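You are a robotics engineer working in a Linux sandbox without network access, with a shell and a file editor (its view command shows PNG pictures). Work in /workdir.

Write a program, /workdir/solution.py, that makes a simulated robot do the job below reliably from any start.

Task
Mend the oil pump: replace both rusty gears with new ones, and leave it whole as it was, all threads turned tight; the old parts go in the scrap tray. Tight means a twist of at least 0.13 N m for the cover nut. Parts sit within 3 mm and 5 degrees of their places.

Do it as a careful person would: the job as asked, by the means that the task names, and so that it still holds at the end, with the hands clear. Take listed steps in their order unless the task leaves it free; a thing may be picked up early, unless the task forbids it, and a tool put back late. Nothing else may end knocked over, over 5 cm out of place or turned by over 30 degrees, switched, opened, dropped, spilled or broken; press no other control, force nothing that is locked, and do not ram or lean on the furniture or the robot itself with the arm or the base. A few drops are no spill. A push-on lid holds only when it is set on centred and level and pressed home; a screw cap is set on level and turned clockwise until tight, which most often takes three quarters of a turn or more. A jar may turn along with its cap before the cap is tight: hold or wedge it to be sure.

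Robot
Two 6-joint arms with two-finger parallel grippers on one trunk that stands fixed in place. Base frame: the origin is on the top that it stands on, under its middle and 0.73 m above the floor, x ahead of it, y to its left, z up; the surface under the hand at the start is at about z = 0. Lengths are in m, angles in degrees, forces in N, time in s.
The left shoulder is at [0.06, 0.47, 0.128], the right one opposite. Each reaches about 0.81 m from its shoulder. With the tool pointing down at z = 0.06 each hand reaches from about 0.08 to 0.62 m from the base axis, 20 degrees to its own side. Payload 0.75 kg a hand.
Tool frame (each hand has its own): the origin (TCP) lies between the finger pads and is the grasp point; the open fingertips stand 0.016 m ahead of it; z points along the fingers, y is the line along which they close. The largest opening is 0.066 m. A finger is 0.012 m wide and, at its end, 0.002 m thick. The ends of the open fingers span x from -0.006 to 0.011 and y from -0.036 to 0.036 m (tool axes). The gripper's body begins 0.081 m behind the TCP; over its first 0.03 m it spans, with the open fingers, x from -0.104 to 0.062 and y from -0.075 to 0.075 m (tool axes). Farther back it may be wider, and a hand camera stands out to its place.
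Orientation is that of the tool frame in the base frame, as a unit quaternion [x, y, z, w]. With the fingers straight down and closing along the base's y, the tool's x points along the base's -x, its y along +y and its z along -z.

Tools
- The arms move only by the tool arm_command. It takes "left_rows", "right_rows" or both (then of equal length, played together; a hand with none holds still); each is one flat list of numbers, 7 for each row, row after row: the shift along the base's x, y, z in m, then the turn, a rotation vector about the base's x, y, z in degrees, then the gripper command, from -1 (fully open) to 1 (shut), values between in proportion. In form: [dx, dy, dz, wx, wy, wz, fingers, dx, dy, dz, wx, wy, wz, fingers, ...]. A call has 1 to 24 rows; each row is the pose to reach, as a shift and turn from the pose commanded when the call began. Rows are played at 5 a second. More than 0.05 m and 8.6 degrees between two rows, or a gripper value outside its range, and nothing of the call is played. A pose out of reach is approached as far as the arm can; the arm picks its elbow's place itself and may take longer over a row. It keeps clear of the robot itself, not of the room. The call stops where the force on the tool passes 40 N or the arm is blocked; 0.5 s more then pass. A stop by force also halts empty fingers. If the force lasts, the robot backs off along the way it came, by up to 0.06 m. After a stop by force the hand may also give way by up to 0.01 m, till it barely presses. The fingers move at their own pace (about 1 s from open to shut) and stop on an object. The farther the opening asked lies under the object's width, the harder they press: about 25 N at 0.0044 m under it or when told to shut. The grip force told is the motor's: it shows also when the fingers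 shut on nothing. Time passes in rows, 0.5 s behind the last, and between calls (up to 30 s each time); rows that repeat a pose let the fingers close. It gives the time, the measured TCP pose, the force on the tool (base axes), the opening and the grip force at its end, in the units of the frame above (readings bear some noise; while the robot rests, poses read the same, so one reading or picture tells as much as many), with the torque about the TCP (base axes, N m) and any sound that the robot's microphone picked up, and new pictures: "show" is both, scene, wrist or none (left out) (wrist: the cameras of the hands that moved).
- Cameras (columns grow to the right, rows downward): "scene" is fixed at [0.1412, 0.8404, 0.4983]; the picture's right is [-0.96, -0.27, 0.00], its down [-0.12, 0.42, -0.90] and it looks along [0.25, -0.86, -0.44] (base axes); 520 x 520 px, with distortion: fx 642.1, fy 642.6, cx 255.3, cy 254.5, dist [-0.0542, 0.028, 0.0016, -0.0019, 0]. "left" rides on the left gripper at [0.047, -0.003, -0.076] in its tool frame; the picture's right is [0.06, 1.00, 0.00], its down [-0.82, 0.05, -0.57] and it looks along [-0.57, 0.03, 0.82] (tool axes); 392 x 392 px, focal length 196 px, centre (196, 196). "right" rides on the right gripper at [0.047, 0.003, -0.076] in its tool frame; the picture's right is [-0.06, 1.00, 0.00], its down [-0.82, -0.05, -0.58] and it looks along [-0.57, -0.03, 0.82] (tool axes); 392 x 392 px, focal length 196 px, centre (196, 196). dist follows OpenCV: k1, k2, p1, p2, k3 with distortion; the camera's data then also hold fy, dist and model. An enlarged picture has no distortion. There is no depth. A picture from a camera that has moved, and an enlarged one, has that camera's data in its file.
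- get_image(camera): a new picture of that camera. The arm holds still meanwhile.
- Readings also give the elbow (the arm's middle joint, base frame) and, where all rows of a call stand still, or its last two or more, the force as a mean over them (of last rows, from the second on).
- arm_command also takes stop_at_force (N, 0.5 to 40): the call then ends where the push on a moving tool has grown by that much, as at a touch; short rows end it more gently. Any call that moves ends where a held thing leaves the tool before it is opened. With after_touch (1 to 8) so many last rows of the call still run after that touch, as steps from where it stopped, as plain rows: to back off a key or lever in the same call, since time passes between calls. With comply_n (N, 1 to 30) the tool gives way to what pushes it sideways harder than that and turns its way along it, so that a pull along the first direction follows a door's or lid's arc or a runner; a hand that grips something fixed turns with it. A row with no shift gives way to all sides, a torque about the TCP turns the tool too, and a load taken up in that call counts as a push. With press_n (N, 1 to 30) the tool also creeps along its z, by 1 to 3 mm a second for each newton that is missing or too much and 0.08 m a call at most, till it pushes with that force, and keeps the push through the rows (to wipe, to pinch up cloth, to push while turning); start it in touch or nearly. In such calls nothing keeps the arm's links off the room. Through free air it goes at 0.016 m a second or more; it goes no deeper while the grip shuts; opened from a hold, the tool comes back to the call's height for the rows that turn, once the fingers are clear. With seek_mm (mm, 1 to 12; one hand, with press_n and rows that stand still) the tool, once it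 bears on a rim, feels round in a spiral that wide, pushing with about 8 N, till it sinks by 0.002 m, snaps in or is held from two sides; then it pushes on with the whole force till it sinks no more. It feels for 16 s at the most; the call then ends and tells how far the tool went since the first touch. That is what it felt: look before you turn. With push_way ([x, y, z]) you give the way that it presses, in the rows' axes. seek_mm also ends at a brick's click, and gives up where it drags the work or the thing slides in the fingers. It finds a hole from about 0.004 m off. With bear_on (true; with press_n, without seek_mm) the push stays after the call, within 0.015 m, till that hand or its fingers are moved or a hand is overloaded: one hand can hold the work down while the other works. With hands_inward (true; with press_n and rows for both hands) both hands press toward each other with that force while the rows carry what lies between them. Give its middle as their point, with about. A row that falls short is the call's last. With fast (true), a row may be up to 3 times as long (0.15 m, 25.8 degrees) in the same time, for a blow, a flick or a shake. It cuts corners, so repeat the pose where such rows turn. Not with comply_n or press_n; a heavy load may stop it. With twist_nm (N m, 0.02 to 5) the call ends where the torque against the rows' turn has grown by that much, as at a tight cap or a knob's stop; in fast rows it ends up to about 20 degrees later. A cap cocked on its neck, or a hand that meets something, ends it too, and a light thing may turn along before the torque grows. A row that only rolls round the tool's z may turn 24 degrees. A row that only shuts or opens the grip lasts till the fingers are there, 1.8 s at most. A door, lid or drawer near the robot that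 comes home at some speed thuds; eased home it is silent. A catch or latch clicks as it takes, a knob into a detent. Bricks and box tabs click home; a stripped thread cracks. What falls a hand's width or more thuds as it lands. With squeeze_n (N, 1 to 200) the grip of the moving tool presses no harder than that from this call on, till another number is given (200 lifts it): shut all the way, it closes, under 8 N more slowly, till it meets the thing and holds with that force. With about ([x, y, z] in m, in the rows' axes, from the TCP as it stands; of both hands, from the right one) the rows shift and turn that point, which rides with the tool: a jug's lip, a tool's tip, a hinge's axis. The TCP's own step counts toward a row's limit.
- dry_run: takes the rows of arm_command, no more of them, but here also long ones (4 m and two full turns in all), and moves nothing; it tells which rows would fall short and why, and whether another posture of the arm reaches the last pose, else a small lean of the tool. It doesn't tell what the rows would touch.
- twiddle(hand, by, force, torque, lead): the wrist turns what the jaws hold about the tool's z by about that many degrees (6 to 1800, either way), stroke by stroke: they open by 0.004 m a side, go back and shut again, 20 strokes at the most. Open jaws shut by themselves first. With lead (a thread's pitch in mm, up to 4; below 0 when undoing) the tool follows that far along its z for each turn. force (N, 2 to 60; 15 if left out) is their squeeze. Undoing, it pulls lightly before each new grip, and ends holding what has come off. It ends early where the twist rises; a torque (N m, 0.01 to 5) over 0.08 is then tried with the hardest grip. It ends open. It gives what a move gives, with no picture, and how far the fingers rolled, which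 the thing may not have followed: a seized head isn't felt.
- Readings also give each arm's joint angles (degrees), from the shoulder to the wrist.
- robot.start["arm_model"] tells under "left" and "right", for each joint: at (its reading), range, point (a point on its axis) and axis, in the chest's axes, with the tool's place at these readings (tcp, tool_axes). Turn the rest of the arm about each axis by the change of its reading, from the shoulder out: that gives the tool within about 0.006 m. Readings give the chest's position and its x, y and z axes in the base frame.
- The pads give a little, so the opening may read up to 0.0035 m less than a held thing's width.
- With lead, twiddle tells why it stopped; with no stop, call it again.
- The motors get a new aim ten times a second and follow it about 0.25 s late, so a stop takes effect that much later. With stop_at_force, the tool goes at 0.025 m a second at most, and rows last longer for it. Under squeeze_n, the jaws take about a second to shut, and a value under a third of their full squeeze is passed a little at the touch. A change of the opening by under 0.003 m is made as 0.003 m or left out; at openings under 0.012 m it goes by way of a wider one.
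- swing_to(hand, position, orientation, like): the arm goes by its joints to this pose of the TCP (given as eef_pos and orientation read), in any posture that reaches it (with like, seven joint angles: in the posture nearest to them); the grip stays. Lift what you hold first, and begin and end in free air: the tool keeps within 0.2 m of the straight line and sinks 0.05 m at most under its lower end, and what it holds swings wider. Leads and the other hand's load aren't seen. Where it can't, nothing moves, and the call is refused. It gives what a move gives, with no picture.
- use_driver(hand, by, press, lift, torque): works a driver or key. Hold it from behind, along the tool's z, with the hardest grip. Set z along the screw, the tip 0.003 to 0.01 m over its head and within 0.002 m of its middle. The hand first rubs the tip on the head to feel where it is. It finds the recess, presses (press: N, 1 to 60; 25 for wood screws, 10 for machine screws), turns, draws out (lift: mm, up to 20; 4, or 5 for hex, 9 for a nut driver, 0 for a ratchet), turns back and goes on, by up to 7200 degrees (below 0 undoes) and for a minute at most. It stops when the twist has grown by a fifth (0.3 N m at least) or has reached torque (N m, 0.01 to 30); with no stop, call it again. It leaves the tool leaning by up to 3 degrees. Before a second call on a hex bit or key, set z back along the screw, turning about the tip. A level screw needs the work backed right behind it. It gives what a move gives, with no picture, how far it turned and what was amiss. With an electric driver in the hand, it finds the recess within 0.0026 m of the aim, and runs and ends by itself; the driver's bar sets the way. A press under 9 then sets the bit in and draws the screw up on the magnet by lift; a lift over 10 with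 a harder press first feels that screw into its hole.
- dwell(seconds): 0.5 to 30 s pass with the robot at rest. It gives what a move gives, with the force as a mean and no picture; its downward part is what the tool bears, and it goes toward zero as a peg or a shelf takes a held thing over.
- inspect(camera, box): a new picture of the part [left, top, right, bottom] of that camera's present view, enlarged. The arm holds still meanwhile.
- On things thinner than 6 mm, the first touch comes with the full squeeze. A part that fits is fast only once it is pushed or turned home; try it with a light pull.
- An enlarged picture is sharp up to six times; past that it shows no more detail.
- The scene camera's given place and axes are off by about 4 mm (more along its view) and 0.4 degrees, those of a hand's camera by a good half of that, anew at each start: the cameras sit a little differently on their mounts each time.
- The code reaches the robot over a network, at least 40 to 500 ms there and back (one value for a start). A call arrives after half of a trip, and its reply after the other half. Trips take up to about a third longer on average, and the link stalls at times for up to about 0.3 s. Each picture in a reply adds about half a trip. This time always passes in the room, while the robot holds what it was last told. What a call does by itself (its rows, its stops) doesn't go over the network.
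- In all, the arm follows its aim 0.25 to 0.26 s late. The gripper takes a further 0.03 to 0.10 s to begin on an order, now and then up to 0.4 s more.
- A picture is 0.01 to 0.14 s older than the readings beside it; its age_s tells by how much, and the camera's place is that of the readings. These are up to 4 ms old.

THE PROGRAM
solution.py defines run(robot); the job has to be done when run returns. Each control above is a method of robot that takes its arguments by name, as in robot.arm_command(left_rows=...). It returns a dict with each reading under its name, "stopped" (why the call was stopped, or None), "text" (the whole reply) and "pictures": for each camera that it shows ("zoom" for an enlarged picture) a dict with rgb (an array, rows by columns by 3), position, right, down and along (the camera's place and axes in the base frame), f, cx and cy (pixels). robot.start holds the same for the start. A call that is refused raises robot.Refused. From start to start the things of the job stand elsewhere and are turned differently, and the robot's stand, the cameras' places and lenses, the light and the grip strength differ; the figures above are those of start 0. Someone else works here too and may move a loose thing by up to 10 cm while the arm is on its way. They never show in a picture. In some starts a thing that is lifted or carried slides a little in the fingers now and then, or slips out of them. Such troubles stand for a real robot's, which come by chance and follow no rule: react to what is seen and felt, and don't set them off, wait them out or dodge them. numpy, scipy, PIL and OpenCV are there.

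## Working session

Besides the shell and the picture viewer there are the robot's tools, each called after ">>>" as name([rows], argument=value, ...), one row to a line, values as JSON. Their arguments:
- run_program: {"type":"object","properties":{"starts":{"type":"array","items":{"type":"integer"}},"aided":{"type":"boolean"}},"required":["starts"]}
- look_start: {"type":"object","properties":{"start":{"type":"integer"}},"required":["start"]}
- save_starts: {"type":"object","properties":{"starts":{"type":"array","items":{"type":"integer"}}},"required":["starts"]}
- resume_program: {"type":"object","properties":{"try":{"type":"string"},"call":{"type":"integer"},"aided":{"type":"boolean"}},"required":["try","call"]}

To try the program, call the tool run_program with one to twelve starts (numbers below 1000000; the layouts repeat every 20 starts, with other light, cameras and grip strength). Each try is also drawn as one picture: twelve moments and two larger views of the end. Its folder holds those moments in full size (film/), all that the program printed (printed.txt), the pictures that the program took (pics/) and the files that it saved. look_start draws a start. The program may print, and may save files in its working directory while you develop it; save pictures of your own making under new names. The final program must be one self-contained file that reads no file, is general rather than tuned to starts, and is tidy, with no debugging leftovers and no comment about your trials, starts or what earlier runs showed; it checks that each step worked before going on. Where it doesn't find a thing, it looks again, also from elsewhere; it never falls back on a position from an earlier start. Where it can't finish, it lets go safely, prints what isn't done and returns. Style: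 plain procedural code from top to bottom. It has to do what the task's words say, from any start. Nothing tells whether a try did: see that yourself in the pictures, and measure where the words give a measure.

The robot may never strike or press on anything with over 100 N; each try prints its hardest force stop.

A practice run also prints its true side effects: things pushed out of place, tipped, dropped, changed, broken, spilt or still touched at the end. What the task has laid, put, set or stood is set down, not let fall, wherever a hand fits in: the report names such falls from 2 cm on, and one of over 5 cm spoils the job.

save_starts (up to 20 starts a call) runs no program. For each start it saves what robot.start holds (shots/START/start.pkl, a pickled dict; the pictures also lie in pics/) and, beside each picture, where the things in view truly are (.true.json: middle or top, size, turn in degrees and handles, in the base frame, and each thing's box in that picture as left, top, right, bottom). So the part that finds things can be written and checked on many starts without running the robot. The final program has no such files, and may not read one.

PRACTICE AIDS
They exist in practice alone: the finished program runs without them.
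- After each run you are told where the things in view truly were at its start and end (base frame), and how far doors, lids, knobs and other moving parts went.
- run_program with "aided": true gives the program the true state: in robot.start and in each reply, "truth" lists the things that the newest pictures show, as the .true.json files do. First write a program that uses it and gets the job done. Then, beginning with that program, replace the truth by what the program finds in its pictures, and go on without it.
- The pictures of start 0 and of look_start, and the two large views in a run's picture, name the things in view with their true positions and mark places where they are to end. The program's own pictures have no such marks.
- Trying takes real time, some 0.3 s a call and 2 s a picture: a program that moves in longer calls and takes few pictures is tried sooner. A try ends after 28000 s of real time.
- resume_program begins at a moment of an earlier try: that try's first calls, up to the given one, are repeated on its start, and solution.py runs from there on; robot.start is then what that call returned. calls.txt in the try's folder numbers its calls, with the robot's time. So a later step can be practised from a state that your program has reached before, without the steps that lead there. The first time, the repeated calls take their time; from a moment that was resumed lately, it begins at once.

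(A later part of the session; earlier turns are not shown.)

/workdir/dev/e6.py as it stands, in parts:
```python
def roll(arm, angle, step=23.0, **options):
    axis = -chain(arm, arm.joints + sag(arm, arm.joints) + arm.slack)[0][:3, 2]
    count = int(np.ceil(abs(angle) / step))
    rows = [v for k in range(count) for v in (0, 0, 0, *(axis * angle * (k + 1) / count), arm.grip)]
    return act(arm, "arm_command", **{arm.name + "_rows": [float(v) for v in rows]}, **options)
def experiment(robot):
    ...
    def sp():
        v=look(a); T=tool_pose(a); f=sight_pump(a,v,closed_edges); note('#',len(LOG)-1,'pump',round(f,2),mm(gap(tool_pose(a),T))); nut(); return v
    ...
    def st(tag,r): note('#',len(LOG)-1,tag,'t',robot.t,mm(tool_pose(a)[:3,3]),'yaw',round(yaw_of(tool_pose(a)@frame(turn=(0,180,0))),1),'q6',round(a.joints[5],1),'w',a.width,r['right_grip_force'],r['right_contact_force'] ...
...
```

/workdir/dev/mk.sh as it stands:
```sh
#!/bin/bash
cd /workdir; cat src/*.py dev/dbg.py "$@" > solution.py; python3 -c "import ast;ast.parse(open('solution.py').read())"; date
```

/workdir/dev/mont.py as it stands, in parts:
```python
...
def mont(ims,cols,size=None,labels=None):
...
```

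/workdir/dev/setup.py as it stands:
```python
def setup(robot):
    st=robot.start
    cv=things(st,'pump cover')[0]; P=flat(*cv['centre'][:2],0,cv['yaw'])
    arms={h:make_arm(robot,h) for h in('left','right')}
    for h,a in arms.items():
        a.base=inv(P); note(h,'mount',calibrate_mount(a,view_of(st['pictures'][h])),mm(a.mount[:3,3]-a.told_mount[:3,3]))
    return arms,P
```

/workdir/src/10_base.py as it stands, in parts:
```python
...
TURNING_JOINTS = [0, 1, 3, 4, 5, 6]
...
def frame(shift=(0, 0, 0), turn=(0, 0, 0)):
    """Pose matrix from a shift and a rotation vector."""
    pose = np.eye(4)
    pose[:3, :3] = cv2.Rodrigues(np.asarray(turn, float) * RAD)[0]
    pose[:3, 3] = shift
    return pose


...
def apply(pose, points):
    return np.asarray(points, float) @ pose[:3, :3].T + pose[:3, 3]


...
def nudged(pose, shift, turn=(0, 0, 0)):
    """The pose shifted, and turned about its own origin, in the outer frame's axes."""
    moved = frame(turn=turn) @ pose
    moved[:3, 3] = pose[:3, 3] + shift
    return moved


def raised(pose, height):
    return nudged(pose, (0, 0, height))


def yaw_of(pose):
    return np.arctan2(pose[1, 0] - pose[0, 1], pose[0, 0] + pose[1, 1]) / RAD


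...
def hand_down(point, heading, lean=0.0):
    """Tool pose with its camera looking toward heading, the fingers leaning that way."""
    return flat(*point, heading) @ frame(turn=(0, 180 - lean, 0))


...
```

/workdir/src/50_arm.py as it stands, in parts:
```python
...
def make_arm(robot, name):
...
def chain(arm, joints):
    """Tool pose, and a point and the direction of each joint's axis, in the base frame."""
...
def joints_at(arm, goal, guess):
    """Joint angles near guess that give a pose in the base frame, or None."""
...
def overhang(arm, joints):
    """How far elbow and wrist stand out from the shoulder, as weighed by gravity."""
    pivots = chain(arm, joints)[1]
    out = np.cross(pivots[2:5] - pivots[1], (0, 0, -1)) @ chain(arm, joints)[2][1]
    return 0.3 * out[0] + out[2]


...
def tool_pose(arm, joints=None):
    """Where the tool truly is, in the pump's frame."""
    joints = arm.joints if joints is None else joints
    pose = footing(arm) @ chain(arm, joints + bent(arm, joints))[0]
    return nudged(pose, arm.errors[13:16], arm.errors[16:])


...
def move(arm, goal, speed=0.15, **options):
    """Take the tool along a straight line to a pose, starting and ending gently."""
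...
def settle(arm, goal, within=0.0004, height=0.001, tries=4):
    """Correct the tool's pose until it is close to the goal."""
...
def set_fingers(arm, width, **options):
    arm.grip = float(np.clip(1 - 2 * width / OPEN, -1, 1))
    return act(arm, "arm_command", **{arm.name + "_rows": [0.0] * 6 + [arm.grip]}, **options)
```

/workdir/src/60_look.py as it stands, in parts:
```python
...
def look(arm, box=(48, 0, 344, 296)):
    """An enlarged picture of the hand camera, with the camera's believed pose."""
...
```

```bash
cd /workdir && cut -c1-170 runs/008_start3/notes.txt | grep -v -e open -e ' back '
```

```text
left mount 0.8230045854535769 [1.46 1.48 0.33]
right mount 0.8576011002103461 [-1.27 -1.09  0.89]
# 2 mv t 6.8 [119.93 -18.87 198.61] yaw 170.0 q6 -11.3 w 0.066 0.0 [5.0, 7.5, 2.1] [-0.18, 0.11, -0.03]
# 3 pump 0.8 [ 5.35  3.67  0.47 -0.31 -1.74  3.31]
   nut [48.51 -0.25 72.  ] 0.0 0
# 4 mv t 9.8 [ 47.31  -0.91 131.03] yaw 149.9 q6 13.5 w 0.066 0.0 [-3.5, -8.6, -1.5] [-0.05, 0.01, 0.03]
# 5 pump 0.72 [ 0.49  2.92  0.75  0.14  0.14 -0.04]
   nut [48.51 -0.25 72.  ] 0.0 0
# 6 mv t 13.7 [ 49.76  -1.14 108.5 ] yaw 90.3 q6 73.0 w 0.066 0.0 [1.0, 1.7, 2.9] [-0.18, 0.01, 0.05]
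# 7 pump 0.79 [-0.56  0.06  0.2   0.22  0.02 -0.03]
   nut [48.51 -0.25 72.  ] 0.0 0
# 9 mv t 16.7 [49.63  1.48 86.77] yaw 89.9 q6 73.1 w 0.031 0.1 [-0.3, 1.0, 3.3] [-0.14, 0.11, 0.0]
# 11 pump 0.79 [ 0.37 -0.01 -0.19  0.12  0.06  0.02]
   nut [48.51 -0.25 72.  ] 0.0 0
# 12 shut t 19.0 [48.76  0.31 85.15] yaw 89.9 q6 73.4 w 0.0161 27.6 [0.1, 0.0, 3.5] [0.22, -0.02, -0.01]
# 13 roll3 t 19.8 [48.76  0.31 85.15] yaw 91.2 q6 72.1 w 0.0161 27.8 [1.8, 4.4, 5.3] [-0.16, 0.12, -0.23]
# 14 roll3 t 20.7 [48.66  0.29 85.14] yaw 94.3 q6 69.0 w 0.0162 26.7 [1.1, 5.1, 6.2] [-0.09, 0.02, -0.23]
# 15 roll3 t 21.5 [48.66  0.29 85.15] yaw 97.9 q6 65.4 w 0.0162 26.9 [1.1, 2.7, 4.8] [-0.14, 0.09, -0.14]
# 16 roll3 t 22.7 [48.59  0.2  85.05] yaw 101.3 q6 62.3 w 0.0162 27.2 [1.8, 3.2, 5.5] [0.06, 0.07, -0.12]
# 17 roll3 t 23.6 [48.59  0.2  85.06] yaw 104.7 q6 58.9 w 0.0162 26.7 [0.4, 2.0, 3.4] [-0.12, 0.02, -0.04]
# 18 roll3 t 24.4 [48.49  0.19 85.05] yaw 107.6 q6 56.1 w 0.0162 27.2 [0.6, 2.1, 3.8] [-0.13, -0.01, 0.01]
# 19 roll3 t 25.2 [48.5   0.08 85.05] yaw 110.9 q6 52.6 w 0.0161 27.1 [1.6, 3.8, 4.8] [-0.14, -0.05, -0.04]
# 20 roll3 t 26.1 [48.5   0.08 85.05] yaw 113.5 q6 50.0 w 0.0161 27.3 [0.8, 3.3, 3.2] [-0.13, -0.03, 0.0]
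# 21 roll3 t 26.9 [48.41  0.06 85.05] yaw 116.5 q6 47.1 w 0.0161 27.0 [2.5, 3.1, 4.8] [-0.1, 0.1, -0.01]
# 22 roll3 t 27.8 [48.41  0.06 85.05] yaw 119.8 q6 43.8 w 0.0161 27.2 [1.2, 3.4, 4.2] [-0.12, -0.08, -0.02]
# 23 roll t 29.9 [48.76 -1.44 85.34] yaw -90.3 q6 -105.6 w 0.0161 27.3 [-1.7, -1.0, 8.9] [0.04, 0.04, -0.03]
# 26 pump 0.8 [0.07 0.   0.05 0.14 0.07 0.02]
   nut [48.51 -0.25 73.  ] 179.0 0
# 31 shut t 38.7 [49.04 -1.6  86.7 ] yaw 90.8 q6 72.8 w 0.0161 27.3 [4.3, 8.3, 0.5] [0.26, -0.09, -0.04]
# 32 roll t 41.0 [49.17  0.22 87.57] yaw -90.0 q6 -106.4 w 0.0161 27.3 [7.9, 14.3, -0.2] [-0.13, 0.07, -0.04]
# 35 pump 0.8 [ 0.13 -0.14 -0.    0.1   0.02  0.  ]
   nut [48.51 -0.25 73.  ] 0.0 0
# 40 shut t 49.8 [49.16  1.45 86.86] yaw 89.9 q6 73.4 w 0.0162 26.8 [4.1, 7.4, 0.4] [0.06, -0.06, -0.06]
# 41 roll t 52.0 [48.96 -2.8  87.67] yaw -90.6 q6 -105.5 w 0.0161 26.6 [1.0, 4.2, -0.6] [0.26, 0.09, -0.06]
# 44 pump 0.79 [-0.22  0.02 -0.06  0.1   0.03  0.  ]
   nut [48.51 -0.25 74.  ] 179.0 0
# 48 shut t 59.8 [48.66  0.99 89.22] yaw 90.1 q6 73.1 w 0.0161 26.6 [2.5, 2.0, 0.5] [0.13, -0.02, -0.04]
# 49 roll t 62.0 [48.72 -2.08 90.17] yaw -90.0 q6 -106.1 w 0.0161 26.9 [-1.0, 0.1, -0.8] [0.23, -0.01, -0.07]
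# 52 pump 0.8 [-0.29  0.08  0.1   0.02  0.01 -0.02]
   nut [48.51 -0.25 75.  ] 0.0 0
# 57 shut t 71.3 [48.46  0.85 89.85] yaw 89.5 q6 73.7 w 0.0161 27.0 [2.8, 3.5, 0.4] [0.1, 0.04, -0.02]
# 58 roll t 73.5 [48.57 -1.64 90.94] yaw -90.8 q6 -105.2 w 0.0161 27.4 [-1.8, -2.6, 0.6] [0.26, -0.09, -0.04]
# 61 pump 0.8 [-0.12  0.07  0.26  0.03  0.02  0.  ]
   nut [48.51 -0.25 76.  ] 179.0 0
# 65 shut t 81.5 [48.75 -0.62 90.24] yaw 90.4 q6 72.8 w 0.0161 26.8 [0.7, 2.5, 0.3] [0.12, -0.04, -0.03]
# 66 roll t 83.7 [48.9  -0.42 90.92] yaw -90.0 q6 -106.6 w 0.0161 27.3 [0.0, 1.3, 0.4] [-0.04, -0.15, 0.02]
# 69 pump 0.8 [-0.16  0.02 -0.03  0.06  0.01  0.  ]
   nut [48.51 -0.25 76.  ] 0.0 0
# 72 shut t 90.7 [48.57  1.05 91.84] yaw 90.1 q6 73.2 w 0.0161 26.9 [-0.6, -1.2, -0.6] [0.2, -0.02, 0.0]
# 73 roll t 93.0 [48.62 -2.05 92.36] yaw -90.3 q6 -105.8 w 0.0161 26.4 [-2.9, -3.1, -0.1] [0.27, 0.04, -0.06]
# 76 pump 0.79 [-0.03  0.02 -0.19  0.05  0.01 -0.01]
   nut [48.51 -0.25 77.  ] -180.0 0
# 79 shut t 100.0 [48.94  1.19 90.55] yaw 90.1 q6 73.2 w 0.0161 27.1 [1.3, 1.4, 0.0] [0.2, -0.01, 0.01]
# 80 roll t 102.4 [48.68 -2.25 91.47] yaw -90.0 q6 -106.2 w 0.0161 27.1 [-1.6, -3.4, 0.1] [0.33, -0.01, -0.06]
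# 83 pump 0.79 [-0.1   0.3   0.14  0.03  0.01 -0.03]
   nut [48.51 -0.25 78.  ] 0.0 0
# 86 shut t 109.4 [48.78 -0.59 91.52] yaw 89.8 q6 73.4 w 0.0161 27.2 [1.8, 2.2, 1.1] [0.21, -0.12, 0.04]
# 87 roll t 111.7 [48.74 -0.04 92.16] yaw -90.6 q6 -106.1 w 0.0161 26.9 [2.1, 3.3, 0.6] [-0.25, 0.01, -0.03]
# 90 pump 0.79 [-0.03 -0.05  0.12  0.02  0.03 -0.03]
   nut [48.51 -0.25 79.  ] -180.0 0
# 93 shut t 118.6 [48.64  0.33 92.24] yaw 90.1 q6 73.1 w 0.0161 27.3 [-0.5, -3.2, -0.4] [0.16, -0.02, -0.03]
# 94 roll t 120.9 [48.79 -1.16 92.95] yaw -90.2 q6 -106.4 w 0.0161 26.9 [-2.7, -2.9, 8.1] [0.11, -0.01, -0.04]
# 97 pump 0.79 [ 0.2  -0.08  0.    0.07  0.03  0.01]
   nut [48.51 -0.25 79.  ] 0.0 0
```

```bash
cd /workdir && cat > dev/dbg.py <<'E'

# ================= development only
import pickle as _pk
np.set_printoptions(precision=2, suppress=True, linewidth=200)
LOG=[]; _TXT=[]; RESUME=None; SPY=None
def note(*a):
    _TXT.append(' '.join(str(x) for x in a))
def mm(t): return (np.asarray(t)*([1000]*3+[1]*3)[:len(t)]).round(2)
def _close(a,b):
    try: return all(a[k]==b[k] or np.allclose(a[k],b[k],atol=2e-3) for k in a) and set(a)==set(b)
    except Exception: return False
class Spy:
    def __init__(s,robot):
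        global SPY; SPY=s
        s.r=robot; s.start=robot.start; s.Refused=robot.Refused; s.t=0; s.old=[]; s.warned=False
        if RESUME:
            s.old=_pk.load(open('/workdir/runs/%s/log.pkl'%RESUME[0],'rb'))[:RESUME[1]+1]; s.start=s.old[0][2]
        LOG.append(('start',{},s.start))
    def __getattr__(s,name):
        def f(**kw):
            if len(LOG)<len(s.old):
                n0,kw0,r=s.old[len(LOG)]
                if n0!=name: raise RuntimeError('replay differs at %d: %s vs %s'%(len(LOG),name,n0))
                if not s.warned and not _close(kw,kw0): s.warned=True; note('REPLAY ARGS DIFFER from',len(LOG)); print('replay args differ from',len(LOG))
                kw=kw0
                if len(LOG)==len(s.old)-1: note('======= LIVE')
            else: r=getattr(s.r,name)(**kw)
            LOG.append((name,kw,r)); s.t=r.get('time_s',s.t)
            if r.get('stopped'): note('#',len(LOG)-1,'STOPPED',r['stopped'])
            for l in r['text'].split('\n'):
                if ':' in l and (l.split(':')[0] in r) and ('_' in l.split(':')[0] or l.startswith(('chest','left joints','right joints'))): continue
                if name!='inspect' and l.strip(): note('#',len(LOG)-1,name,l)
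            return r
        return f
def dump():
    _pk.dump(LOG,open('log.pkl','wb')); open('notes.txt','w').write('\n'.join(_TXT)+'\n')
def things(r,name): return [t for t in r['truth'] if t['name']==name]
def run(robot):
    import traceback
    try: experiment(Spy(robot))
    except Exception: note(traceback.format_exc()); print(traceback.format_exc()[-600:])
    dump()
E
cat >> dev/e6.py <<'E'
    for k in range(8):
        z=[t['centre'][2] for t in things(LOG[-1][2],'cover nut') if apply(inv(P),t['centre'])[0]>0][0]
        G=hand_down((.049,0,z+.0137),90); move(a,G,speed=.05)
        st('shut',set_fingers(a,0)); st('roll',roll(a,180))
        z0=tool_pose(a)[2,3]
        st('pull',move(a,raised(tool_pose(a),.006),speed=.03)); sp()
        if tool_pose(a)[2,3]-z0>.004: break
        st('open',set_fingers(a,.031)); st('back',roll(a,-180)); sp()
    st('up',move(a,raised(tool_pose(a),.02),speed=.03)); sp(); look(a,(130,100,262,232))
RESUME=('008_start3',97)
E
dev/mk.sh dev/setup.py dev/e6.py
```

```text
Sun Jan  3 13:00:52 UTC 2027
```

>>> resume_program(try="runs/008_start3", call=97, aided=true)

```text
start 3: the program ran to its end; ended at 154 s after 24 calls; force stops 0; side effects: w pump nut is still touched; picture: runs/009_start3/film.png
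truly, at the start (base frame, m): bright gear middle [0.226, -0.163, 0.027], turned -169.0 degrees; bright gear middle [0.173, -0.262, 0.027], turned -69.0 degrees; pump cover middle [0.274, -0.036, 0.059], turned -98.0 degrees; cover nut middle [0.281, 0.013, 0.072], turned -98.0 degrees; cover nut middle [0.267, -0.084, 0.072], turned -98.0 degrees; rusty gear middle [0.276, -0.02, 0.039], turned -98.0 degrees; rusty gear middle [0.272, -0.051, 0.039], turned -80.0 degrees; w scrap top [0.331, 0.229, 0.004], turned -98.0 degrees; scrap tray middle [0.331, 0.229, 0.018], turned -98.0 degrees; leaflet middle [0.511, -0.043, 0.133], turned -89.0 degrees; gear board middle [0.259, -0.286, 0.01], turned -98.0 degrees
truly, at the end (base frame, m): bright gear middle [0.226, -0.163, 0.027], turned -169.0 degrees; bright gear middle [0.173, -0.262, 0.027], turned -69.0 degrees; pump cover middle [0.274, -0.036, 0.059], turned -98.0 degrees; cover nut middle [0.281, 0.013, 0.072], turned -98.0 degrees; cover nut middle [0.266, -0.086, 0.106], turned 82.0 degrees; rusty gear middle [0.276, -0.02, 0.039], turned -98.0 degrees; rusty gear middle [0.272, -0.051, 0.039], turned -80.0 degrees; w scrap top [0.331, 0.229, 0.004], turned -98.0 degrees; scrap tray middle [0.331, 0.229, 0.018], turned -98.0 degrees; gear board middle [0.259, -0.286, 0.01], turned -98.0 degrees; leaflet middle [0.511, -0.043, 0.133], turned -89.0 degrees
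```

```bash
cd /workdir; d=$(ls -d runs/* | tail -1); echo $d; sed -n '/LIVE/,$p' $d/notes.txt | cut -c1-170; tail -3 $d/calls.txt; ls $d/pics | tail -4
```

```text
runs/009_start3
======= LIVE
# 97 pump 0.79 [ 0.2  -0.08  0.    0.07  0.03  0.01]
   nut [48.51 -0.25 79.  ] 0.0 0
# 99 shut t 129.0 [48.99 -1.37 95.02] yaw 89.4 q6 73.5 w 0.0161 27.4 [-1.5, -2.6, 0.4] [0.24, -0.09, 0.02]
# 100 roll t 131.2 [49.09  0.06 95.37] yaw -91.3 q6 -106.2 w 0.0161 27.3 [0.0, 0.8, 5.3] [-0.24, 0.04, -0.01]
# 101 pull t 132.5 [49.09  0.06 95.47] yaw -91.0 q6 -106.4 w 0.0161 27.1 [4.8, 10.4, -10.7] [0.13, -0.18, -0.04]
# 102 pump 0.7 [ 0.37  0.9   0.23 -0.47 -0.05  0.09]
   nut [48.51 -0.25 80.  ] 179.0 0
# 103 open t 133.8 [ 51.48   0.19 101.02] yaw -90.8 q6 -106.6 w 0.031 0.1 [0.8, 1.8, -3.5] [0.08, -0.15, 0.03]
# 104 back t 136.0 [ 50.23   0.95 103.34] yaw 89.8 q6 72.3 w 0.031 0.0 [4.3, 8.3, -1.0] [-0.12, 0.11, 0.05]
# 105 pump 0.79 [-0.16 -0.04  0.11  0.18 -0.   -0.  ]
   nut [48.51 -0.25 80.  ] 179.0 0
# 107 shut t 138.7 [48.88 -0.31 91.43] yaw 90.1 q6 73.5 w 0.0161 27.0 [-2.9, -5.2, 0.5] [0.2, -0.04, -0.01]
# 108 roll t 141.1 [48.77 -0.32 91.84] yaw -90.6 q6 -105.4 w 0.0161 26.7 [1.2, 3.5, 7.5] [-0.26, 0.15, -0.06]
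# 109 pull t 142.3 [48.69 -0.44 92.13] yaw -90.4 q6 -105.5 w 0.0161 27.2 [5.0, 10.8, -9.1] [0.2, -0.1, -0.06]
# 110 pump 0.68 [ 0.48  0.63  0.11 -0.42  0.    0.08]
   nut [48.51 -0.25 81.  ] 0.0 0
# 111 open t 143.6 [49.34  0.18 98.41] yaw -90.4 q6 -105.5 w 0.031 0.0 [2.3, 4.2, -2.9] [0.13, -0.08, -0.04]
# 112 back t 145.9 [48.22  0.77 99.35] yaw 90.4 q6 73.7 w 0.031 0.1 [4.0, 6.7, -1.1] [-0.05, 0.0, 0.01]
# 113 pump 0.78 [-0.41 -0.33 -0.13  0.21 -0.01 -0.06]
   nut [48.51 -0.25 81.  ] 0.0 0
# 115 shut t 148.2 [48.78 -1.28 92.89] yaw 89.8 q6 73.7 w 0.0161 26.9 [-1.7, -1.8, 0.2] [0.18, -0.04, -0.01]
# 116 roll t 150.4 [48.51 -0.01 92.78] yaw -90.5 q6 -106.1 w 0.0161 27.2 [2.6, 5.3, 6.7] [-0.27, 0.05, 0.03]
# 117 pull t 151.7 [51.12 -0.57 97.82] yaw -90.1 q6 -106.6 w 0.0161 27.2 [0.6, 2.4, -5.5] [0.17, -0.1, 0.01]
# 118 pump 0.68 [ 0.35  0.89  0.58 -0.46  0.    0.1 ]
   nut [50.63 -0.96 86.  ] -180.0 0
# 119 up t 153.9 [ 50.8    0.4  118.52] yaw -90.0 q6 -106.6 w 0.0161 27.2 [0.5, 1.1, -5.5] [0.15, -0.1, 0.01]
# 120 pump 0.67 [ 0.25 -0.1  -0.29 -0.04 -0.09 -0.01]
   nut [ 50.63  -0.96 106.  ] -180.0 0
119 153.9 s arm_command
120 154.0 s inspect
121 154.2 s inspect
145_zoom.json
145_zoom.png
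146_zoom.json
146_zoom.png
```

```bash
cd /workdir && python3 - <<'E'
import pickle,cv2,sys
sys.path.insert(0,'dev')
from mont import *
L=pickle.load(open('runs/009_start3/log.pkl','rb'))
ims=[L[i][2]['pictures']['zoom']['rgb'][...,::-1] for i in (11,113,120,121)]
cv2.imwrite('tmp/a.png',mont(ims,2,600))
E
```

```text
(no output)
```

View /workdir/tmp/a.png

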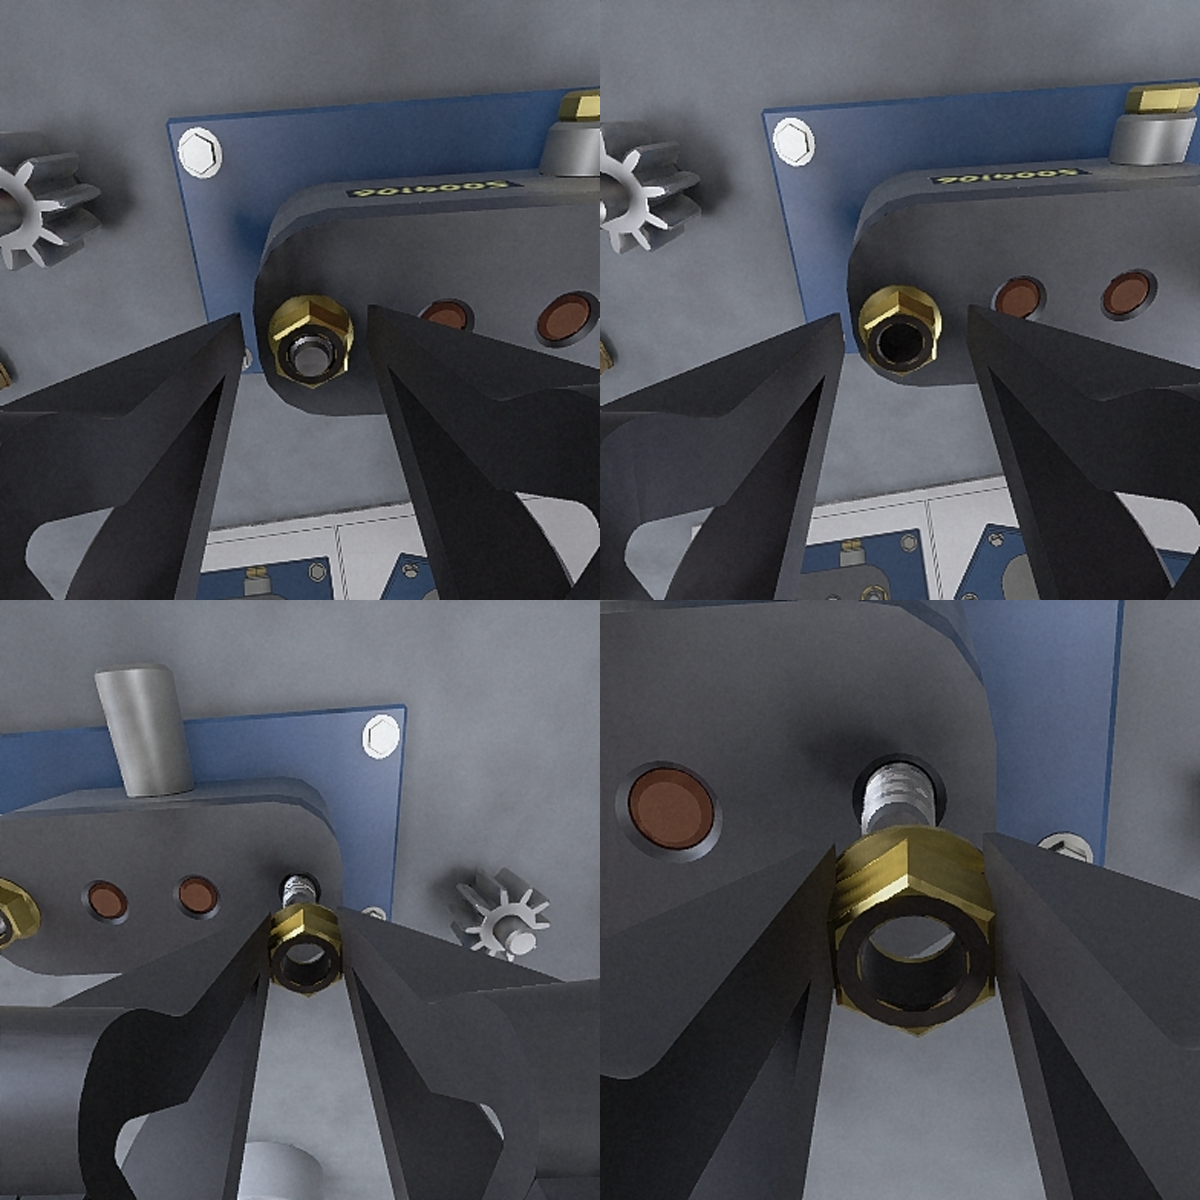

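```bash
cd /workdir
sed -i '/^RESUME/d' dev/e6.py; cat >> dev/e6.py <<'E'
    tn=[apply(inv(P),t['centre']) for t in things(LOG[-1][2],'cover nut') if apply(inv(P),t['centre'])[0]>0][0]
    off=tool_pose(a)[:3,3]-tn; note('off',mm(off))
    G=hand_down(np.array([.0485,-.00025,.0895])+off,270); move(a,G,speed=.05); settle(a,G,.001); sp()
    st('down',move(a,raised(G,-.012),speed=.03)); sp()
    st('roll',roll(a,-180)); sp()
    st('open',set_fingers(a,.031)); st('back',roll(a,240)); sp()
    def z(): return [t['centre'][2] for t in things(LOG[-1][2],'cover nut') if apply(inv(P),t['centre'])[0]>0][0]
    for k in range(10):
        zz=z(); move(a,hand_down((.049,0,zz+.0137),330),speed=.05)
        st('shut',set_fingers(a,0))
        if zz>.0735: st('roll',roll(a,-240))
        else:
            r=roll(a,-240,10,twist_nm=.06); st('slow',r)
            if r['stopped']: break
        st('open',set_fingers(a,.031)); st('back',roll(a,240)); sp()
    sp()
    for k in range(24):
        st('roll2',roll(a,-2))
        if k%4==3: sp()
RESUME=('008_start3',97)
E
dev/mk.sh dev/setup.py dev/e6.py
```

```text
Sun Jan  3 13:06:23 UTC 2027
```

>>> resume_program(try="runs/008_start3", call=97, aided=true)

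```text
start 3: the program ran to its end; ended at 277 s after 119 calls; force stops 0; side effects: w pump nut is still touched; picture: runs/010_start3/film.png
truly, at the start (base frame, m): bright gear middle [0.226, -0.163, 0.027], turned -169.0 degrees; bright gear middle [0.173, -0.262, 0.027], turned -69.0 degrees; pump cover middle [0.274, -0.036, 0.059], turned -98.0 degrees; cover nut middle [0.281, 0.013, 0.072], turned -98.0 degrees; cover nut middle [0.267, -0.084, 0.072], turned -98.0 degrees; rusty gear middle [0.276, -0.02, 0.039], turned -98.0 degrees; rusty gear middle [0.272, -0.051, 0.039], turned -80.0 degrees; w scrap top [0.331, 0.229, 0.004], turned -98.0 degrees; scrap tray middle [0.331, 0.229, 0.018], turned -98.0 degrees; leaflet middle [0.511, -0.043, 0.133], turned -89.0 degrees; gear board middle [0.259, -0.286, 0.01], turned -98.0 degrees
truly, at the end (base frame, m): bright gear middle [0.226, -0.163, 0.027], turned -169.0 degrees; bright gear middle [0.173, -0.262, 0.027], turned -69.0 degrees; pump cover middle [0.274, -0.036, 0.059], turned -98.0 degrees; cover nut middle [0.281, 0.013, 0.072], turned -98.0 degrees; cover nut middle [0.267, -0.084, 0.072], turned 73.0 degrees; rusty gear middle [0.276, -0.02, 0.039], turned -98.0 degrees; rusty gear middle [0.272, -0.051, 0.039], turned -80.0 degrees; w scrap top [0.331, 0.229, 0.004], turned -98.0 degrees; gear board middle [0.259, -0.286, 0.01], turned -98.0 degrees; scrap tray middle [0.331, 0.229, 0.018], turned -98.0 degrees; leaflet middle [0.511, -0.043, 0.133], turned -89.0 degrees
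```

```bash
cd /workdir; d=$(ls -d runs/* | tail -1); echo $d; sed -n '/^off/,$p' $d/notes.txt | cut -c1-170 | grep -v -e open -e ' back ' -e pump; tail -1 $d/calls.txt
```

```text
runs/010_start3
off [ 0.4   1.89 10.61]
   nut [49.36  0.88 88.  ] -179.0 1
# 128 down t 161.9 [49.22  0.64 91.95] yaw -89.9 q6 -106.6 w 0.0161 26.9 [-0.1, -1.6, 7.0] [-0.12, 0.15, 0.0]
   nut [48.51 -0.25 81.  ] -180.0 0
# 130 roll t 164.4 [49.13 -0.58 90.55] yaw 90.4 q6 73.5 w 0.0161 26.9 [0.4, 2.6, 12.7] [-0.21, 0.22, 0.01]
   nut [48.51 -0.25 80.  ] 1.0 0
   nut [48.51 -0.25 80.  ] 1.0 0
# 136 shut t 171.2 [47.59  0.84 97.12] yaw -29.8 q6 -167.2 w 0.0161 26.9 [2.6, 4.2, -0.6] [-0.01, -0.11, 0.02]
# 137 roll t 174.0 [49.08 -1.13 97.08] yaw 91.1 q6 71.8 w 0.0161 26.3 [-0.7, 2.9, -4.2] [-0.12, 0.08, -0.01]
   nut [48.51 -0.25 79.  ] 122.0 0
# 142 shut t 180.6 [50.39 -0.99 86.78] yaw -29.9 q6 -166.5 w 0.0161 27.3 [1.2, 1.5, 3.9] [-0.18, 0.16, 0.02]
# 143 roll t 183.4 [48.85  1.35 86.15] yaw 90.2 q6 73.2 w 0.0161 27.1 [2.3, 2.4, 0.9] [0.28, -0.11, -0.02]
   nut [48.51 -0.25 78.  ] -120.0 0
# 148 shut t 190.0 [48.61  0.6  96.81] yaw -29.8 q6 -167.1 w 0.0161 26.9 [0.6, 0.1, 0.1] [0.13, -0.11, 0.02]
# 149 roll t 192.8 [49.27 -0.61 96.63] yaw 90.8 q6 72.2 w 0.0161 26.8 [0.2, 0.8, -6.3] [-0.07, 0.06, 0.02]
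   nut [48.51 -0.25 77.  ] 1.0 0
# 154 shut t 199.3 [50.03 -0.71 86.73] yaw -29.5 q6 -166.8 w 0.0161 26.9 [-0.2, -0.7, 3.0] [0.19, -0.05, -0.04]
# 155 roll t 202.1 [48.65  1.33 85.94] yaw 90.6 q6 73.1 w 0.0161 26.7 [1.0, 0.4, 0.1] [0.21, -0.2, 0.0]
   nut [48.51 -0.25 76.  ] 121.0 0
# 160 shut t 208.9 [46.56  1.48 94.34] yaw -29.9 q6 -167.0 w 0.0161 27.4 [-0.3, 1.1, -0.3] [-0.18, 0.01, 0.01]
# 161 roll t 211.8 [49.   -2.21 93.62] yaw 91.0 q6 72.2 w 0.0161 27.8 [-1.9, -2.5, 0.3] [-0.28, 0.08, 0.04]
   nut [48.51 -0.25 75.  ] -116.0 0
# 166 shut t 218.5 [53.31 -2.53 83.43] yaw -29.8 q6 -166.7 w 0.0161 26.8 [1.2, 1.6, 3.1] [-0.02, 0.07, -0.01]
# 167 roll t 221.4 [48.66  4.07 83.42] yaw 89.9 q6 73.1 w 0.0162 27.4 [8.6, 11.4, 2.5] [0.42, -0.09, -0.04]
   nut [48.51 -0.25 75.  ] 84.0 0
# 172 shut t 228.1 [51.89 -1.31 89.37] yaw -29.1 q6 -167.8 w 0.0184 27.2 [5.3, 6.9, 0.2] [-0.19, 0.01, -0.03]
# 173 roll t 230.9 [49.27  0.11 89.8 ] yaw 91.7 q6 71.6 w 0.0161 26.7 [5.1, 3.5, -5.2] [0.17, -0.28, 0.04]
   nut [48.51 -0.25 73.  ] -173.0 0
# 178 shut t 237.2 [47.98  0.75 88.25] yaw -30.1 q6 -166.5 w 0.0161 26.7 [-2.1, -2.9, -0.4] [-0.04, 0.04, 0.03]
# 179 slow t 244.2 [49.03 -1.   87.72] yaw 90.1 q6 73.3 w 0.0161 27.6 [-3.8, -4.7, 0.9] [-0.11, 0.17, 0.01]
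   nut [48.51 -0.25 72.  ] -60.0 0
# 184 shut t 250.4 [52.23 -1.94 84.14] yaw -29.4 q6 -167.4 w 0.0162 26.8 [3.8, 6.5, 0.0] [-0.18, -0.09, 0.03]
# 185 STOPPED stopped in row 12 (right hand): the torque grew by the amount asked; the commanded pose is now the measured one
# 185 arm_command stopped in row 12 (right hand): the torque grew by the amount asked; the commanded pose is now the measured one
# 185 slow t 254.9 [47.34 -2.99 84.12] yaw -124.7 q6 -71.9 w 0.0163 27.1 [-0.5, 0.3, -0.2] [0.08, 0.03, 0.0]
   nut [48.51 -0.25 72.  ] -155.0 0
# 187 roll2 t 256.0 [47.68 -2.98 84.07] yaw -125.9 q6 -70.8 w 0.0163 26.6 [1.6, 3.0, -0.8] [-0.24, 0.13, 0.04]
# 188 roll2 t 256.8 [47.57 -2.89 84.08] yaw -128.2 q6 -68.4 w 0.0163 27.0 [1.7, 4.6, 0.1] [-0.22, 0.11, 0.01]
# 189 roll2 t 257.7 [47.45 -2.8  84.08] yaw -129.9 q6 -66.7 w 0.0163 26.3 [1.8, 3.5, 0.5] [-0.23, 0.21, 0.03]
# 190 roll2 t 258.6 [47.35 -2.81 84.08] yaw -131.8 q6 -64.7 w 0.0163 26.4 [1.9, 3.9, -0.1] [-0.22, 0.21, 0.05]
   nut [48.51 -0.25 72.  ] -162.0 0
# 192 roll2 t 259.7 [47.39 -2.76 84.14] yaw -134.1 q6 -62.4 w 0.0163 27.6 [1.9, 4.3, -0.6] [-0.21, 0.25, 0.04]
# 193 roll2 t 260.5 [47.37 -2.66 84.14] yaw -136.1 q6 -60.4 w 0.0163 27.0 [2.3, 4.1, 0.2] [-0.25, 0.13, 0.0]
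# 194 roll2 t 261.4 [47.35 -2.57 84.14] yaw -137.6 q6 -59.0 w 0.0163 27.2 [-0.4, -1.3, -0.7] [0.16, -0.06, 0.11]
# 195 roll2 t 262.2 [47.21 -2.38 84.34] yaw -139.8 q6 -56.8 w 0.0163 26.8 [-1.1, -0.1, 0.1] [0.03, -0.08, 0.07]
   nut [48.51 -0.25 72.  ] -170.0 0
# 197 roll2 t 263.3 [47.02 -2.36 84.38] yaw -141.8 q6 -54.8 w 0.0163 26.9 [2.1, 3.2, 0.1] [-0.07, 0.21, 0.1]
# 198 roll2 t 264.1 [47.   -2.27 84.38] yaw -144.0 q6 -52.7 w 0.0163 26.9 [1.1, 3.5, -1.2] [-0.1, 0.04, 0.07]
# 199 roll2 t 265.0 [46.88 -2.17 84.37] yaw -145.7 q6 -50.8 w 0.0163 27.7 [2.3, 3.3, -0.1] [-0.13, 0.0, 0.11]
# 200 roll2 t 265.8 [46.86 -2.08 84.48] yaw -147.5 q6 -49.1 w 0.0163 26.7 [1.0, 1.9, -0.6] [-0.08, 0.19, 0.09]
   nut [48.51 -0.25 72.  ] -178.0 0
# 202 roll2 t 266.9 [46.86 -2.22 84.44] yaw -149.2 q6 -47.5 w 0.0163 27.4 [1.4, 0.9, 0.4] [-0.18, 0.09, 0.17]
# 203 roll2 t 267.7 [46.94 -2.12 84.34] yaw -151.1 q6 -45.8 w 0.0163 27.3 [3.3, 1.7, -0.1] [-0.14, 0.02, 0.24]
# 204 roll2 t 268.6 [47.03 -2.11 84.34] yaw -152.6 q6 -44.3 w 0.0163 26.9 [3.3, 1.2, -1.1] [-0.08, 0.12, 0.24]
# 205 roll2 t 269.4 [47.   -1.91 84.34] yaw -154.5 q6 -42.4 w 0.0163 27.0 [2.5, 0.5, 0.7] [-0.05, 0.1, 0.26]
   nut [48.51 -0.25 72.  ] 176.0 0
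# 207 roll2 t 270.5 [46.88 -1.65 84.36] yaw -156.1 q6 -40.8 w 0.0163 27.0 [2.9, 2.6, 0.6] [-0.11, -0.03, 0.33]
# 208 roll2 t 271.4 [46.86 -1.55 84.37] yaw -158.2 q6 -38.8 w 0.0163 27.4 [1.2, 0.7, 0.0] [0.04, 0.12, 0.33]
# 209 roll2 t 272.2 [46.84 -1.46 84.36] yaw -159.6 q6 -37.5 w 0.0163 26.8 [2.6, 2.0, -0.7] [-0.17, -0.05, 0.46]
# 210 roll2 t 273.0 [46.54 -1.49 84.46] yaw -161.3 q6 -35.6 w 0.0163 26.8 [2.4, 2.6, -0.1] [-0.19, -0.01, 0.49]
   nut [48.51 -0.25 72.  ] 172.0 0
# 212 roll2 t 274.1 [46.75 -1.24 84.64] yaw -163.6 q6 -33.5 w 0.0166 27.2 [5.0, 5.8, 0.3] [-0.06, -0.1, 0.4]
# 213 roll2 t 275.0 [46.81 -1.04 84.65] yaw -165.7 q6 -31.4 w 0.0169 26.7 [4.0, 5.6, 0.5] [-0.1, -0.08, 0.38]
# 214 roll2 t 275.8 [46.89 -0.93 84.74] yaw -168.1 q6 -29.1 w 0.0173 26.4 [3.9, 3.9, -0.5] [-0.08, -0.09, 0.4]
# 215 roll2 t 276.6 [46.87 -0.83 84.74] yaw -170.0 q6 -27.2 w 0.0174 27.2 [4.2, 4.1, -0.3] [-0.03, -0.07, 0.33]
   nut [48.51 -0.25 72.  ] 171.0 0
216 276.8 s inspect
```

```bash
cd /workdir
cat > dev/lib.py <<'E'
import glob,pickle,sys
exec(''.join(open(f).read() for f in sorted(glob.glob('/workdir/src/*.py'))))
sys.path.insert(0,'/workdir/dev')
from mont import mont,plot
np.set_printoptions(precision=2,suppress=True,linewidth=200)
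def mm(t): return (np.asarray(t)*([1000]*3+[1]*3)[:len(t)]).round(2)
def load(run): return pickle.load(open(f'/workdir/runs/{run}/log.pkl','rb'))
def things(r,name): return [t for t in r['truth'] if t['name']==name]
def reading(r,h):
    p=frame(r[h+'_eef_pos']); p[:3,:3]=Rotation.from_quat(r[h+'_orientation']).as_matrix(); return p
E
cat > dev/k7.py <<'E'
from lib import *
def data(run,h):
    L=load(run); a=make_arm(SimpleNamespace(start=L[0][2]),h)
    C=reading(L[0][2],h); out=[]
    C=hand_down(C[:3,3],yaw_of(C@frame(turn=(0,180,0))))
    seg=0
    for i,(n,kw,r) in enumerate(L):
        if h+'_eef_pos' not in r: continue
        if n=='twiddle': break
        T=reading(r,h); q=joints_at(a,T,np.array(r[h+'_joint angles'])[TURNING_JOINTS])
        if h+'_rows' in kw:
            row=kw[h+'_rows'][-7:]; C=nudged(C,row[:3],row[3:6])
            if r['stopped']: C=T; seg+=1
        elif n!='start': continue
        c=joints_at(a,C,q); _,pv,ax=chain(a,q)
        tau=np.cross(ax,T[:3,3]-pv)@r[h+'_contact_force']+ax@r[h+'_moment']
        out.append((i,seg,q,c,tau,C,T,overhang(a,q),a))
    return out
if __name__=='__main__':
  for run,h in(('010_start3','right'),('007_start3','right'),('007_start8','right'),('005_start0','right'),('005_start4','left'),('005_start18','left')):
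    try: D=data(run,h)
    except Exception as e: print(run,e); continue
    for seg in(0,1):
        d=[x for x in D if x[1]==seg]
        if len(d)<10: continue
        e=np.array([x[3]-x[2] for x in d]); t=np.array([x[4] for x in d]); print(run,h,seg,len(d))
        for j in range(6):
            A=np.c_[e[:,j],np.ones(len(d))]; k=np.linalg.lstsq(A,t[:,j],rcond=None)[0]; res=t[:,j]-A@k
            print('   ',j,'kp %.3f zero %.2f  res %.3f Nm = %.2f deg   sd e %.2f'%(k[0],-k[1]/k[0],res.std(),res.std()/abs(k[0]),e[:,j].std()))
E
cd dev; python3 k7.py
```

```text
010_start3 right 0 151
    0 kp -1.022 zero -0.05  res 0.269 Nm = 0.26 deg   sd e 0.19
    1 kp -1.451 zero -0.57  res 1.147 Nm = 0.79 deg   sd e 0.69
    2 kp -2.859 zero -0.24  res 1.174 Nm = 0.41 deg   sd e 0.40
    3 kp -0.377 zero 0.09  res 0.138 Nm = 0.37 deg   sd e 0.20
    4 kp -0.546 zero -1.69  res 0.899 Nm = 1.65 deg   sd e 0.41
    5 kp -0.061 zero -0.05  res 0.036 Nm = 0.59 deg   sd e 0.37
010_start3 right 1 25
    0 kp 1.276 zero -0.14  res 0.290 Nm = 0.23 deg   sd e 0.10
    1 kp 1.326 zero -0.14  res 0.236 Nm = 0.18 deg   sd e 0.09
    2 kp -2.016 zero -0.22  res 0.544 Nm = 0.27 deg   sd e 0.17
    3 kp -0.500 zero 0.42  res 0.160 Nm = 0.32 deg   sd e 0.41
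    4 kp 1.932 zero 0.26  res 0.306 Nm = 0.16 deg   sd e 0.12
    5 kp -0.197 zero 0.12  res 0.044 Nm = 0.23 deg   sd e 0.78
007_start3 right 0 142
    0 kp -0.469 zero 0.06  res 0.213 Nm = 0.45 deg   sd e 0.11
    1 kp 0.024 zero -12.32  res 0.488 Nm = 20.48 deg   sd e 0.69
    2 kp -4.227 zero 0.05  res 1.075 Nm = 0.25 deg   sd e 0.41
    3 kp -0.343 zero -0.09  res 0.116 Nm = 0.34 deg   sd e 0.18
    4 kp 3.915 zero -0.93  res 1.035 Nm = 0.26 deg   sd e 0.23
    5 kp -0.071 zero 0.04  res 0.027 Nm = 0.37 deg   sd e 0.21
007_start8 right 0 142
    0 kp -0.078 zero 0.16  res 0.212 Nm = 2.71 deg   sd e 0.09
    1 kp 0.196 zero -2.04  res 0.284 Nm = 1.45 deg   sd e 0.65
    2 kp -4.761 zero 0.11  res 1.033 Nm = 0.22 deg   sd e 0.40
    3 kp -0.376 zero 0.05  res 0.098 Nm = 0.26 deg   sd e 0.24
    4 kp 4.887 zero -0.74  res 0.976 Nm = 0.20 deg   sd e 0.20
    5 kp -0.039 zero -0.16  res 0.033 Nm = 0.84 deg   sd e 0.22
005_start0 SVD did not converge
005_start4 left 0 45
    0 kp -0.129 zero 0.35  res 0.307 Nm = 2.37 deg   sd e 0.20
    1 kp 0.617 zero -0.44  res 0.900 Nm = 1.46 deg   sd e 0.96
    2 kp -1.806 zero -0.13  res 1.886 Nm = 1.04 deg   sd e 1.17
    3 kp -0.215 zero -0.18  res 0.109 Nm = 0.51 deg   sd e 0.25
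    4 kp 1.597 zero -1.07  res 1.771 Nm = 1.11 deg   sd e 0.61
    5 kp -0.031 zero 0.22  res 0.026 Nm = 0.86 deg   sd e 0.36
numpy/linalg/_linalg.py:2431: RuntimeWarning: invalid value encountered in det
  r = _umath_linalg.det(a, signature=signature)
Traceback (most recent call last):
  File "/workdir/dev/k7.py", line 26, in <module>
    e=np.array([x[3]-x[2] for x in d]); t=np.array([x[4] for x in d]); print(run,h,seg,len(d))
                ~~~~^~~~~
TypeError: unsupported operand type(s) for -: 'NoneType' and 'float'
```

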